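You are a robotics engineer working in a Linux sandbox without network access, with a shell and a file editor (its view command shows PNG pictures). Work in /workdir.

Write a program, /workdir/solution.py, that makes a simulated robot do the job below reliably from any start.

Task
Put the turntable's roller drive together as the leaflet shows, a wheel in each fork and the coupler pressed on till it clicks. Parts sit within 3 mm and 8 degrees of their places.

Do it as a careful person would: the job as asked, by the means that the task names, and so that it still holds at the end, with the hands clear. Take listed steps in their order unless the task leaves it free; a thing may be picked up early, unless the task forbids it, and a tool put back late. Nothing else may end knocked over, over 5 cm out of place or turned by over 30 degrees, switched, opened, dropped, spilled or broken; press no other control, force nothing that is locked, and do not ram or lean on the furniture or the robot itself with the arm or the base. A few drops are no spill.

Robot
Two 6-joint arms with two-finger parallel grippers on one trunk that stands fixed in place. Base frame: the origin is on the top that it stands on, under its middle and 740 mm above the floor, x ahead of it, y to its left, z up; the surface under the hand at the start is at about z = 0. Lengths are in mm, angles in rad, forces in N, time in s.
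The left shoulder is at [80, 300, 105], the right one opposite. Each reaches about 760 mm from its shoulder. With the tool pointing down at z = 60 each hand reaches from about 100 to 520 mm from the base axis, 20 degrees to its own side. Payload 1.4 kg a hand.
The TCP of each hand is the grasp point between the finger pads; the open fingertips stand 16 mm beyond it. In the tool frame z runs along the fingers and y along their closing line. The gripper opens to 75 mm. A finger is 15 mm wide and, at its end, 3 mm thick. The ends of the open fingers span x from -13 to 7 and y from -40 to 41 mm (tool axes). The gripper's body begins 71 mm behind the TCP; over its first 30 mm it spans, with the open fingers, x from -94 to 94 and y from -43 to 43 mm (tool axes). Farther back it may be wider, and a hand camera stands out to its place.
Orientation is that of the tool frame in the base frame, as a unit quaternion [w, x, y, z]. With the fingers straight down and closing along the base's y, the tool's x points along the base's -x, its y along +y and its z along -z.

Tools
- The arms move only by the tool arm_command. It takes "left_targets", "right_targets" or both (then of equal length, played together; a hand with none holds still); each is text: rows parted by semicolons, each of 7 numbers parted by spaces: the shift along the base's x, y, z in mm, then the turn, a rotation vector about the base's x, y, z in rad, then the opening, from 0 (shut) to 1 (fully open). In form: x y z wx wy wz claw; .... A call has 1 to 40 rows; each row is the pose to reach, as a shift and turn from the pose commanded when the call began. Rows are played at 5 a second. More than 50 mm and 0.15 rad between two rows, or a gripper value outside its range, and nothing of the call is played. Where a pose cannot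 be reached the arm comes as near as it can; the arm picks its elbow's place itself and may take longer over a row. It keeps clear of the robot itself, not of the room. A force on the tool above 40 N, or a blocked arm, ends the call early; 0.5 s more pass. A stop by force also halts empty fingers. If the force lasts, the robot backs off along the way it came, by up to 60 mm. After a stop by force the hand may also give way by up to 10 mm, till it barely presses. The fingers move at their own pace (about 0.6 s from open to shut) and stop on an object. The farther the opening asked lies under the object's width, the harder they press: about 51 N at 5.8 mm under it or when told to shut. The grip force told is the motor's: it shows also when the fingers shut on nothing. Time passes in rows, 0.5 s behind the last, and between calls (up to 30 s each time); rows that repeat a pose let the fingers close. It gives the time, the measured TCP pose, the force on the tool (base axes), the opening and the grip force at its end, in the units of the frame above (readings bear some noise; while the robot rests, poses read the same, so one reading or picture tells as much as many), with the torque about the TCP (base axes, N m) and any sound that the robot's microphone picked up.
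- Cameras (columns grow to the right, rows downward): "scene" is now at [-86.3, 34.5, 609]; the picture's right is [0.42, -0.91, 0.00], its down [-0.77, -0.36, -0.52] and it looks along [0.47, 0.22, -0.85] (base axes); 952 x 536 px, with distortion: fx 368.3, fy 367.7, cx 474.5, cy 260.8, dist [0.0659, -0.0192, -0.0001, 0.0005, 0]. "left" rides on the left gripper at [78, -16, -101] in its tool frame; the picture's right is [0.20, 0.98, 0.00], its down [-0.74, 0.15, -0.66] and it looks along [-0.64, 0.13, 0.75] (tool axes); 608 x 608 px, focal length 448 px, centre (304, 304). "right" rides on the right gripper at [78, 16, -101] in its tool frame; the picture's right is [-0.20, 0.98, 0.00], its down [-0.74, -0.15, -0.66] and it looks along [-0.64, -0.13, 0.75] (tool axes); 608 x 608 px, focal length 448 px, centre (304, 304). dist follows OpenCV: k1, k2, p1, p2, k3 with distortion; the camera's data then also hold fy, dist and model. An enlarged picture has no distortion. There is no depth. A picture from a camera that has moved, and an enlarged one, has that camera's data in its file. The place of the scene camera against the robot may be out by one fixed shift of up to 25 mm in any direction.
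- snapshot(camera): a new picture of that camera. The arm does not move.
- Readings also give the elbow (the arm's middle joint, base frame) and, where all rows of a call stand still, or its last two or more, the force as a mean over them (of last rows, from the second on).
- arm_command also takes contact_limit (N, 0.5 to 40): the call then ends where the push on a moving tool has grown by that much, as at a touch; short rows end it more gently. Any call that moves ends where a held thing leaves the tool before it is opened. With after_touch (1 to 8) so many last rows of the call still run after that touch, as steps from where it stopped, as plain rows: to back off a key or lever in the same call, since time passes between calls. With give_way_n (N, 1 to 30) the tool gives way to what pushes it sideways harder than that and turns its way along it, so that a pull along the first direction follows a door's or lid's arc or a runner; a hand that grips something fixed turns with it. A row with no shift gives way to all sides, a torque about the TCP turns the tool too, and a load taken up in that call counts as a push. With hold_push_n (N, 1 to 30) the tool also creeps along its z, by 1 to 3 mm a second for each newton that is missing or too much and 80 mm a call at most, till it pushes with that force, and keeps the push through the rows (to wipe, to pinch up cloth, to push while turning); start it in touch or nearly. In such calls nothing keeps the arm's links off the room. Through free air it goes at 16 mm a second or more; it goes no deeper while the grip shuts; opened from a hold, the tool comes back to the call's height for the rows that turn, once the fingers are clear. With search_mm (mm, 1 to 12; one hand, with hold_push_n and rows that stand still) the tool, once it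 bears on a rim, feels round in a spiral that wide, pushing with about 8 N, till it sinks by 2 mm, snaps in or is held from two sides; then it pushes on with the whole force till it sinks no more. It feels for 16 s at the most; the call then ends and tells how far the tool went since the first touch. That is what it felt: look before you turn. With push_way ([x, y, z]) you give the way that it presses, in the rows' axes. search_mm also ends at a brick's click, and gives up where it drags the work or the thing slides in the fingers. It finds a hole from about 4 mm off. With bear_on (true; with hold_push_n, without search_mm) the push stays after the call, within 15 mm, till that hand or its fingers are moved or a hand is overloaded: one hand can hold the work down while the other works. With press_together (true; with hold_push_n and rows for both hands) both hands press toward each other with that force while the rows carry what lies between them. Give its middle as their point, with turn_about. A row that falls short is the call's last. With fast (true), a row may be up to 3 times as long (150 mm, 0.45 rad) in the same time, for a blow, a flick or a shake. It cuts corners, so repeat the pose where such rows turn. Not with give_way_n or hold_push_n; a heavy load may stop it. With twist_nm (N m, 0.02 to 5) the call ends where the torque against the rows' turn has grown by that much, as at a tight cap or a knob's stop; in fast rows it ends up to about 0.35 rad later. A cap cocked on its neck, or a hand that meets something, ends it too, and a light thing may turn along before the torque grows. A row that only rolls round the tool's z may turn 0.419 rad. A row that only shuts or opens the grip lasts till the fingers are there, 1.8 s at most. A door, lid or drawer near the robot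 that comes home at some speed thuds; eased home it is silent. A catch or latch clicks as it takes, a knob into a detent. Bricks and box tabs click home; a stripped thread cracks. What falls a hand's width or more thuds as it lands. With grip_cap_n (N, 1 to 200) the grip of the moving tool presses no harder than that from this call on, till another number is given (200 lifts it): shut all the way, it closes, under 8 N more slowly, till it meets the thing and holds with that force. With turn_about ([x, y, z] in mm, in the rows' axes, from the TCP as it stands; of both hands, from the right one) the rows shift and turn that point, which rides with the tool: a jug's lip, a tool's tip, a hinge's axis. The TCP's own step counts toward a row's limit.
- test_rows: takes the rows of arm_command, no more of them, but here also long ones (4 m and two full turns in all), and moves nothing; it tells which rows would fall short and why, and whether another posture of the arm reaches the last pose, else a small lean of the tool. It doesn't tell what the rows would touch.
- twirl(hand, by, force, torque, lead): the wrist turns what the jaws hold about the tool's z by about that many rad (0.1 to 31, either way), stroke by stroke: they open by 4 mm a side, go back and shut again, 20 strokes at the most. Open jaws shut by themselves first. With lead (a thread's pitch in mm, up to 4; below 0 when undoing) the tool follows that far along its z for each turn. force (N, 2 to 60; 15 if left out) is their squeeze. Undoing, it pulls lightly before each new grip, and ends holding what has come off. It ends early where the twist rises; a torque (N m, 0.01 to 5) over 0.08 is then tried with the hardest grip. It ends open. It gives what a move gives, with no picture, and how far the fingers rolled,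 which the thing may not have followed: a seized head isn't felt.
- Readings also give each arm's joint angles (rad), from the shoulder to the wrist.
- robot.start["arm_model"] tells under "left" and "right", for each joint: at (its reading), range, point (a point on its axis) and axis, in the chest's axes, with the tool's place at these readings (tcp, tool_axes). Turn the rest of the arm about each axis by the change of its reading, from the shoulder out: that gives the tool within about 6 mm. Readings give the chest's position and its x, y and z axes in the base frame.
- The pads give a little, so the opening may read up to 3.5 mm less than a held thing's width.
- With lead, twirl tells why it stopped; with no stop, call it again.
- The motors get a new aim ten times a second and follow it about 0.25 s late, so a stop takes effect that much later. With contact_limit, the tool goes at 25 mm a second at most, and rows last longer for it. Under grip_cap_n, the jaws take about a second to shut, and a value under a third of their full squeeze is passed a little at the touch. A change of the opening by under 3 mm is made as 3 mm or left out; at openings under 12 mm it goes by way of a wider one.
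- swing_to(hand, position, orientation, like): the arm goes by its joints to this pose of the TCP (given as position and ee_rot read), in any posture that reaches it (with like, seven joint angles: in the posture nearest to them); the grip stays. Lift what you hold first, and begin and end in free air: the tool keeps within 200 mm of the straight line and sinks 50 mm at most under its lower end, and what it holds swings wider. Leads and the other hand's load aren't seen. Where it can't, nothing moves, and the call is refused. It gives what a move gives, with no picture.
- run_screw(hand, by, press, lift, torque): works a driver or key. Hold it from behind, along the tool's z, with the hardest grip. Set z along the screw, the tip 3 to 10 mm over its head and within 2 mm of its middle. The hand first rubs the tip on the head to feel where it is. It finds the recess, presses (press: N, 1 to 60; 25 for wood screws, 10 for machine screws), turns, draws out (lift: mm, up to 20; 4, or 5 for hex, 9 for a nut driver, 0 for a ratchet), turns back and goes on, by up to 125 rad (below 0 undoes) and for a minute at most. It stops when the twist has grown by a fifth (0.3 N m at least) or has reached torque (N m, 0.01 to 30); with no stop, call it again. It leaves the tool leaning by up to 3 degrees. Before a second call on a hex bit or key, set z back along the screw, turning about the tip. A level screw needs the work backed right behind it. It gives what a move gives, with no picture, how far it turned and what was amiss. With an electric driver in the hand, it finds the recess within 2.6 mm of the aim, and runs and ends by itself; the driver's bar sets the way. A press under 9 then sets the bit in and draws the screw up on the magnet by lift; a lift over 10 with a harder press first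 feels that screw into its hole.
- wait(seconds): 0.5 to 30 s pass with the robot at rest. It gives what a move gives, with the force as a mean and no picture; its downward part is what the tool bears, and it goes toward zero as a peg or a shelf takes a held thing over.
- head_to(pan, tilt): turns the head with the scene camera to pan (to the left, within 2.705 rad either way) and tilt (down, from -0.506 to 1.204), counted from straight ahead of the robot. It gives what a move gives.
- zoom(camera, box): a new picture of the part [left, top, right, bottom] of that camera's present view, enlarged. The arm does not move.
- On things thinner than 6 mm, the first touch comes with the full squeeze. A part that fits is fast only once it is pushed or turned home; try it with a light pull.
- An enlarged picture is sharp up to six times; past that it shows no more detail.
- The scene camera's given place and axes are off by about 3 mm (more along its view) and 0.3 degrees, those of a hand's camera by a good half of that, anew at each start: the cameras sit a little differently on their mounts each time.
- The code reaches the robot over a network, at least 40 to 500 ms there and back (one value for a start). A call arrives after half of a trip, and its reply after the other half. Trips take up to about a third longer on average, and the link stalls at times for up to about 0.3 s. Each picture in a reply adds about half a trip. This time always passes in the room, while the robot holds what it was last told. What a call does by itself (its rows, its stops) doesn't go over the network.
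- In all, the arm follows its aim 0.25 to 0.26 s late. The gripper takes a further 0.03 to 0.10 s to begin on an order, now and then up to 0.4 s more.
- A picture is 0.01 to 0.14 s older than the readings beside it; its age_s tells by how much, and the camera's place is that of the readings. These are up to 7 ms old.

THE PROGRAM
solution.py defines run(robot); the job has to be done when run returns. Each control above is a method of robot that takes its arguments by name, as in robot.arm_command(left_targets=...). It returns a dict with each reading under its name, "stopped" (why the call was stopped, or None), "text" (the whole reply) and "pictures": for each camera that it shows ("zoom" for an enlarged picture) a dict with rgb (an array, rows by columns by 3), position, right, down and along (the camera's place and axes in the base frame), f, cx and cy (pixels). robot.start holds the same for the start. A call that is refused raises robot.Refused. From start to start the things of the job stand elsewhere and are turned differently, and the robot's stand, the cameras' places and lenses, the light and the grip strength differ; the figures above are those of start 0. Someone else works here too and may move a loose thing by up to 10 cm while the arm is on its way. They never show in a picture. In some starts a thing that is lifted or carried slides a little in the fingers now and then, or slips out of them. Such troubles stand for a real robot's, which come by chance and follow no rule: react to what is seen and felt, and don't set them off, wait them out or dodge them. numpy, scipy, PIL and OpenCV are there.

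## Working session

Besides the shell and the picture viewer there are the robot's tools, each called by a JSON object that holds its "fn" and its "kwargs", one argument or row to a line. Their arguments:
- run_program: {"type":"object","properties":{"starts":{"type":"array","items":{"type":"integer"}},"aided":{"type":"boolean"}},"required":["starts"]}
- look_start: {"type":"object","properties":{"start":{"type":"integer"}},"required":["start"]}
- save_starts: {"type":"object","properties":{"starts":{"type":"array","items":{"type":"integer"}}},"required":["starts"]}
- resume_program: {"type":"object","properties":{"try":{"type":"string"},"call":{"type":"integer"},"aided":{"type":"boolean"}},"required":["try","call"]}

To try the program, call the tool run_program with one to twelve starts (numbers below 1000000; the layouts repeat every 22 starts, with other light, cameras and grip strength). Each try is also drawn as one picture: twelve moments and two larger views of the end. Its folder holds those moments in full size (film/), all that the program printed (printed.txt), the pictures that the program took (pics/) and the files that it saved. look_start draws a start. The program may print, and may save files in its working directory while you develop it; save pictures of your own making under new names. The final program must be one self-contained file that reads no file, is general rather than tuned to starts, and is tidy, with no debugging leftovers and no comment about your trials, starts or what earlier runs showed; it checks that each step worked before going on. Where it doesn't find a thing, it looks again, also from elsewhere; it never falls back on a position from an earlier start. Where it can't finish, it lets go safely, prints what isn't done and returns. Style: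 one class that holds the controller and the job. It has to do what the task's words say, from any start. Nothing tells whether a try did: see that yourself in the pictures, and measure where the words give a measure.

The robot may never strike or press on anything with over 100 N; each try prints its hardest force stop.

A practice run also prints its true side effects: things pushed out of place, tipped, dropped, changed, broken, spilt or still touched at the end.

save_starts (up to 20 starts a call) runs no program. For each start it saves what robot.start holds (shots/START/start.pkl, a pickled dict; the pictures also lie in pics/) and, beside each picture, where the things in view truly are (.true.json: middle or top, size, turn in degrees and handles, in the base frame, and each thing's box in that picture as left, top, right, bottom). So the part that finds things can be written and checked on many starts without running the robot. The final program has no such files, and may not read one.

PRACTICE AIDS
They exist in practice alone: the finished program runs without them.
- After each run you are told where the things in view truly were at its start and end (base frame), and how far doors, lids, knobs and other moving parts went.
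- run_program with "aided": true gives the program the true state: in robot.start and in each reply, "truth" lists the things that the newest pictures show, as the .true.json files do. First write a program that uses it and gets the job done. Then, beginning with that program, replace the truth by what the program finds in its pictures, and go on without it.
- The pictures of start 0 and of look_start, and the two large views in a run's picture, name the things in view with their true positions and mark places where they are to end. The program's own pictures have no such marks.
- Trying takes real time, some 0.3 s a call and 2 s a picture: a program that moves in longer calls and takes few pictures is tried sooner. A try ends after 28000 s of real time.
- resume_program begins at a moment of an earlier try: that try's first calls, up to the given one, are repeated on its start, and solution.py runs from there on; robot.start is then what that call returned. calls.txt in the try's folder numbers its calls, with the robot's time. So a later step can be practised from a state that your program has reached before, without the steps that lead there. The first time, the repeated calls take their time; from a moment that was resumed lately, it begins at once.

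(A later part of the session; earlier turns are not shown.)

```bash
cd /workdir && grep -n "def descend" -A32 solution.py; grep -n "def see_load" -A36 solution.py; grep -n "def pick" -A42 solution.py; python - <<'EOF'
import glob, os
from PIL import Image, ImageDraw
fs=[f for f in sorted(glob.glob('runs/057_start8827/pics/*.png')) if 250<=int(os.path.basename(f)[:3])<=340 and 'scene' not in f]
n=len(fs); W=8; H=(n+W-1)//W
im=Image.new('RGB',(W*220,H*220))
for i,f in enumerate(fs):
    t=Image.open(f).convert('RGB').resize((220,220)); ImageDraw.Draw(t).text((3,3),os.path.basename(f),fill='yellow'); im.paste(t,((i%W)*220,(i//W)*220))
im.save('/tmp/m8827.png'); print(n)
EOF
```

```text
1052:    def descend(self, arm, aim, stages):
1053-        """Comes down toward the tool pose that `aim` measures anew after each move, and returns that pose.
1054-
1055-        A stage is a height over the pose and the leeway allowed there."""
1056-        goal = aim()
1057-        for height, leeway in stages:
1058-            too_high = 0
1059-            for attempt in range(10):
1060-                mark = shift(z=height) @ goal
1061-                if miss_of(arm, mark, leeway) < 1 + attempt / 8:
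1062-                    break
1063-                too_high += (tool_of(arm) - mark)[2, 3] > 3.5
1064-                if too_high > 4 or attempt == 9:
1065-                    raise RuntimeError("the hand does not come to its mark")
1066-                self.reach(arm, mark, leeway)
1067-                goal = aim()
1068-        return goal
1069-
1070-    def settle(self, arm, kind, pose):
1071-        """Puts a part's measured pose into its usual form, and learns from it if it lies plainly on the table."""
1072-        if kind is WHEEL:
1073-            pose = squared(pose, (0, 0, 1))
1074-        if angle(pose[2, 2]) < 9 and abs(underside(kind, pose)) < 20:
1075-            pose = self.learn(arm, pose, underside(kind, pose), kind.spread) @ pose
1076-        return pose
1077-
1078-    def pick(self, arm, kind, pose, seats):
1079-        """Grasps the part that was seen at that pose, and lifts it."""
1080-        if not arm.calibrated:
1081-            self.calibrate(arm)
1082-        self.grip(arm, kind.width + 13)
1083-        for stay in (0, 8, 20, 60, 500):
1084-            pose = shift(z=max(0, -underside(kind, pose))) @ pose
1117:    def see_load(self, arm, view):
1118-        """Measures how the part now lies in the fingers; returns the enlarged view of it."""
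1119-        kind, tool = arm.load.kind, tool_of(arm)
1120-        view.camera = tool @ arm.eye
1121-        pose = tool @ arm.load.held
1122-        close = self.close_up(view, arm, pose[:3, 3], kind.reach + 12)
1123-        best = fit([close], kind, pose, 0.5, 0.7, reach=0.6)
1124-        if best[1] < 0.9:
1125-            wider = fit([close], kind, pose, (2, 0.3, 2) if kind is WHEEL else 2, 3, reach=2)
1126-            best = wider if wider[1] > best[1] + 0.04 else best
1127-        if best[1] < 0.7:
1128-            turns = pairs(turn("y", [-20, 0, 20]), turn("z", [-15, 0, 15] if kind is WHEEL else [0]))
1129-            trials = tool @ pairs(shift(*block((-4, 0, 4), (0,), (-3, 0, 3, 6)).T) @ PINCH, turns)
1130-            trials = match(close, kind, trials @ inv(PINCH) @ arm.load.held, 0, 2)[:5]
1131-            wider = best_of(fit([close], kind, trial, 3, 8) for trial in trials)
1132-            best = wider if wider[1] > best[1] + 0.04 else best
1133-        if best[1] < kind.enough - 0.1:
1134-            raise RuntimeError(f"the {kind.name} is not to be made out in the fingers")
1135-        arm.load.held = pinched(kind, inv(tool) @ best[0])
1136-        return close
1137-
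1138-    def release(self, arm):
1139-        """Opens the fingers a little and rises clear."""
1140-        opening, arm.load = arm.load.kind.width + 10, None
1141-        self.grip(arm, opening)
1142-        self.rise(arm, 48)
1143-
1144-    def set_down(self, arm):
1145-        """Stands the held part, as upright as the arm allows, on a bare spot that suits the main arm.
1146-
1147-        Failing that, it goes back to where it was taken from."""
1148-        kind, held = arm.load.kind, arm.load.held
1149-        room = room_in(self.bare | bare_table(self.survey(0.3)) | bare_table(self.survey(-0.3)))[::10, ::10]
1150-        spots = TABLE_GRID[::10, ::10]
1151-        main_span, span = (norm(spots[..., :2] - one.points[0, :2], axis=-1) for one in (self.main, arm))
1152-        fuss = (np.abs(main_span - 330) / 6 + (span - 470).clip(0) / 2 + (200 - span).clip(0) / 2
1153-                + norm(spots[..., :2] - tool_of(arm)[:2, 3], axis=-1) / 15 + (kind.reach + 70 - room).clip(0) / 2
1078:    def pick(self, arm, kind, pose, seats):
1079-        """Grasps the part that was seen at that pose, and lifts it."""
1080-        if not arm.calibrated:
1081-            self.calibrate(arm)
1082-        self.grip(arm, kind.width + 13)
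1083-        for stay in (0, 8, 20, 60, 500):
1084-            pose = shift(z=max(0, -underside(kind, pose))) @ pose
1085-            tools, costs = self.grasps(arm, kind, pose, seats)
1086-            change = np.abs(solve(arm, shift(z=HOVER) @ tools)[0] - posture_of(arm))
1087-            best = self.visit(arm, tools, extra=costs + 2 * change[:, 5] + stay * (change.max(1) > 0.2))
1088-            if stay and change[best].max() <= 0.2:
1089-                break
1090-            view = self.picture(arm)
1091-            pose = self.spot(kind, view, arm, near=pose[:3, 3])
1092-            if pose is None:
1093-                raise RuntimeError(f"the {kind.name} is no longer where it was seen")
1094-            pose = self.settle(arm, kind, pose)
1095-        else:
1096-            raise RuntimeError(f"the hand does not come over the {kind.name}")
1097-        hold = inv(pose) @ tools[best]
1098-
1099-        def aim():
1100-            nonlocal pose
1101-            view.camera = tool_of(arm) @ arm.eye
1102-            pose, support = fit([self.close_up(view, arm, pose[:3, 3], kind.reach + 10)], kind, pose, 3, 2)
1103-            if support < kind.enough - 0.08:
1104-                raise RuntimeError(f"the {kind.name} is no longer where it was seen")
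1105-            pose = self.settle(arm, kind, pose)
1106-            return pose @ hold
1107-
1108-        self.descend(arm, aim, ((22, (4, 4, 5)), (0, (1.8, 2.5, 1.3))))
1109-        held = inv(tool_of(arm)) @ pose
1110-        self.grip(arm, 0, grip_cap_n=kind.squeeze)
1111-        if abs(arm.width - kind.width + 1) > 4:
1112-            raise RuntimeError(f"the fingers did not close on the {kind.name}")
1113-        arm.load = Record(kind=kind, held=pinched(kind, shift(y=-held[1, 3]) @ held), source=tool_of(arm))
1114-        self.rise(arm, 42)
1115-        self.see_load(arm, view)
1116-
1117-    def see_load(self, arm, view):
1118-        """Measures how the part now lies in the fingers; returns the enlarged view of it."""
1119-        kind, tool = arm.load.kind, tool_of(arm)
1120-        view.camera = tool @ arm.eye
36
```

View /tmp/m8827.png

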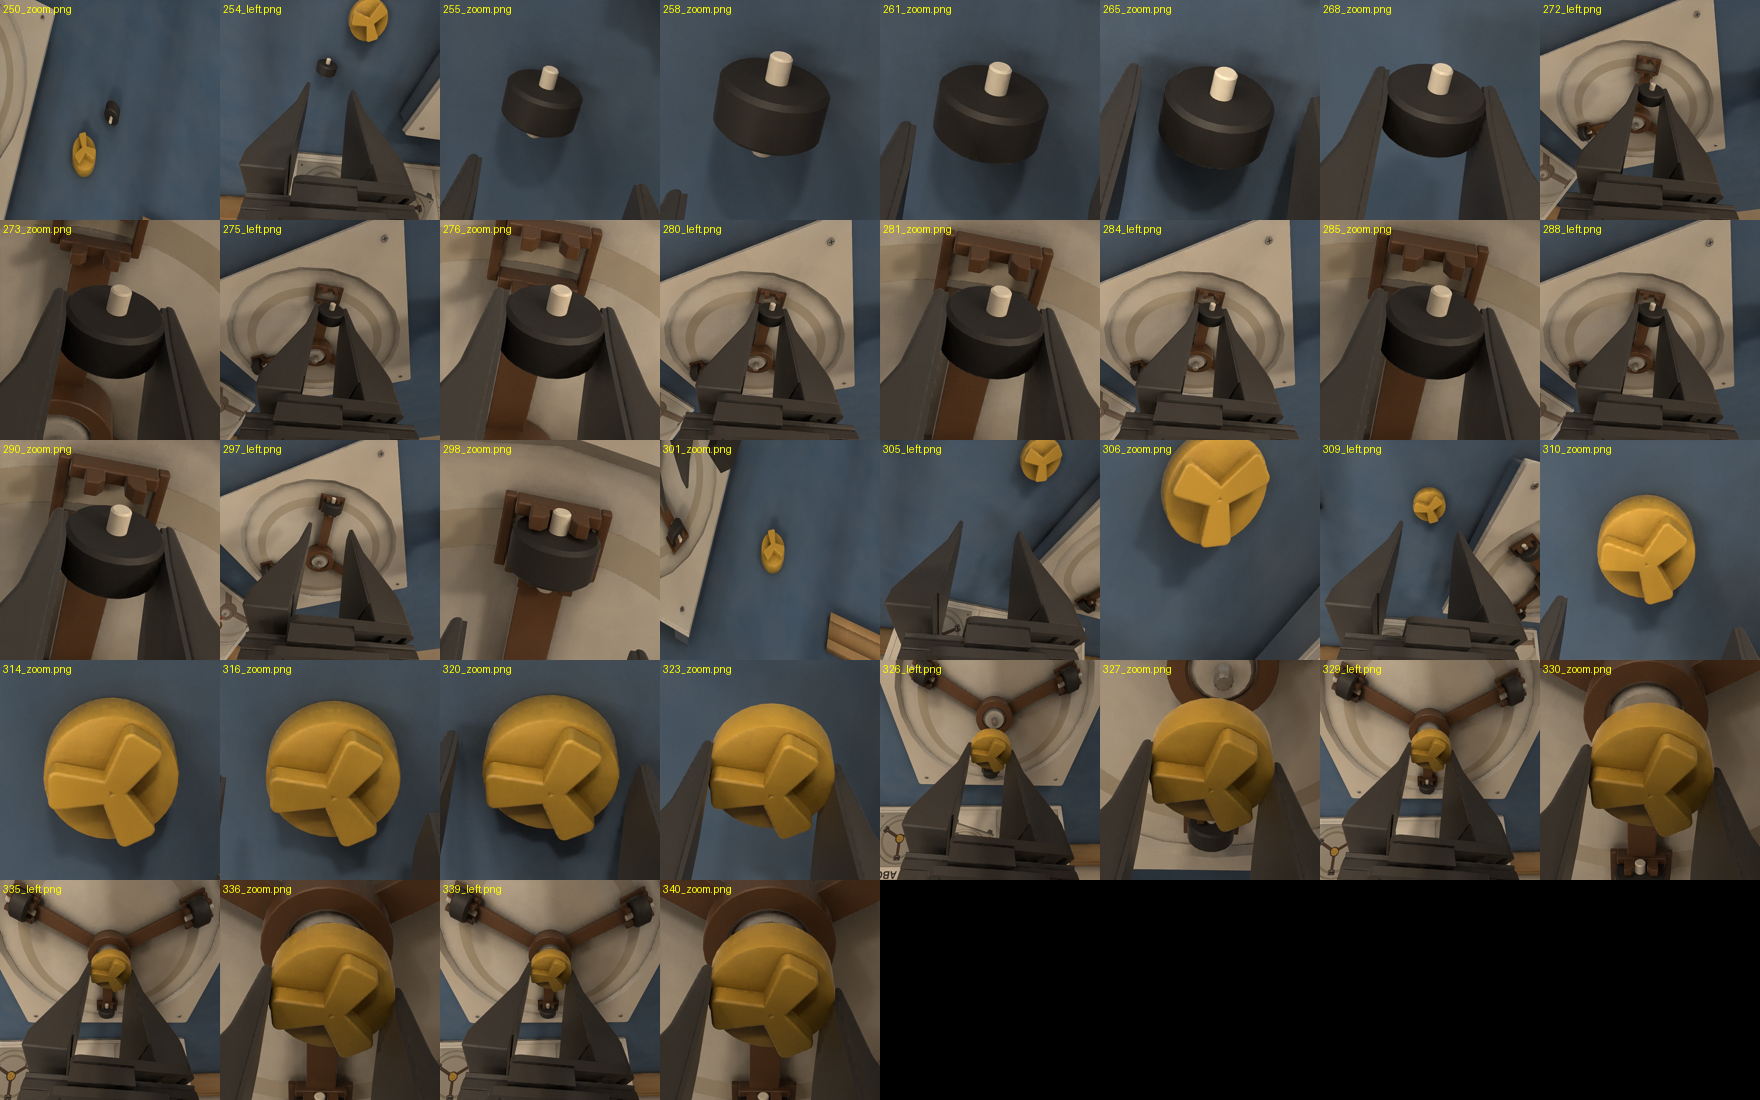

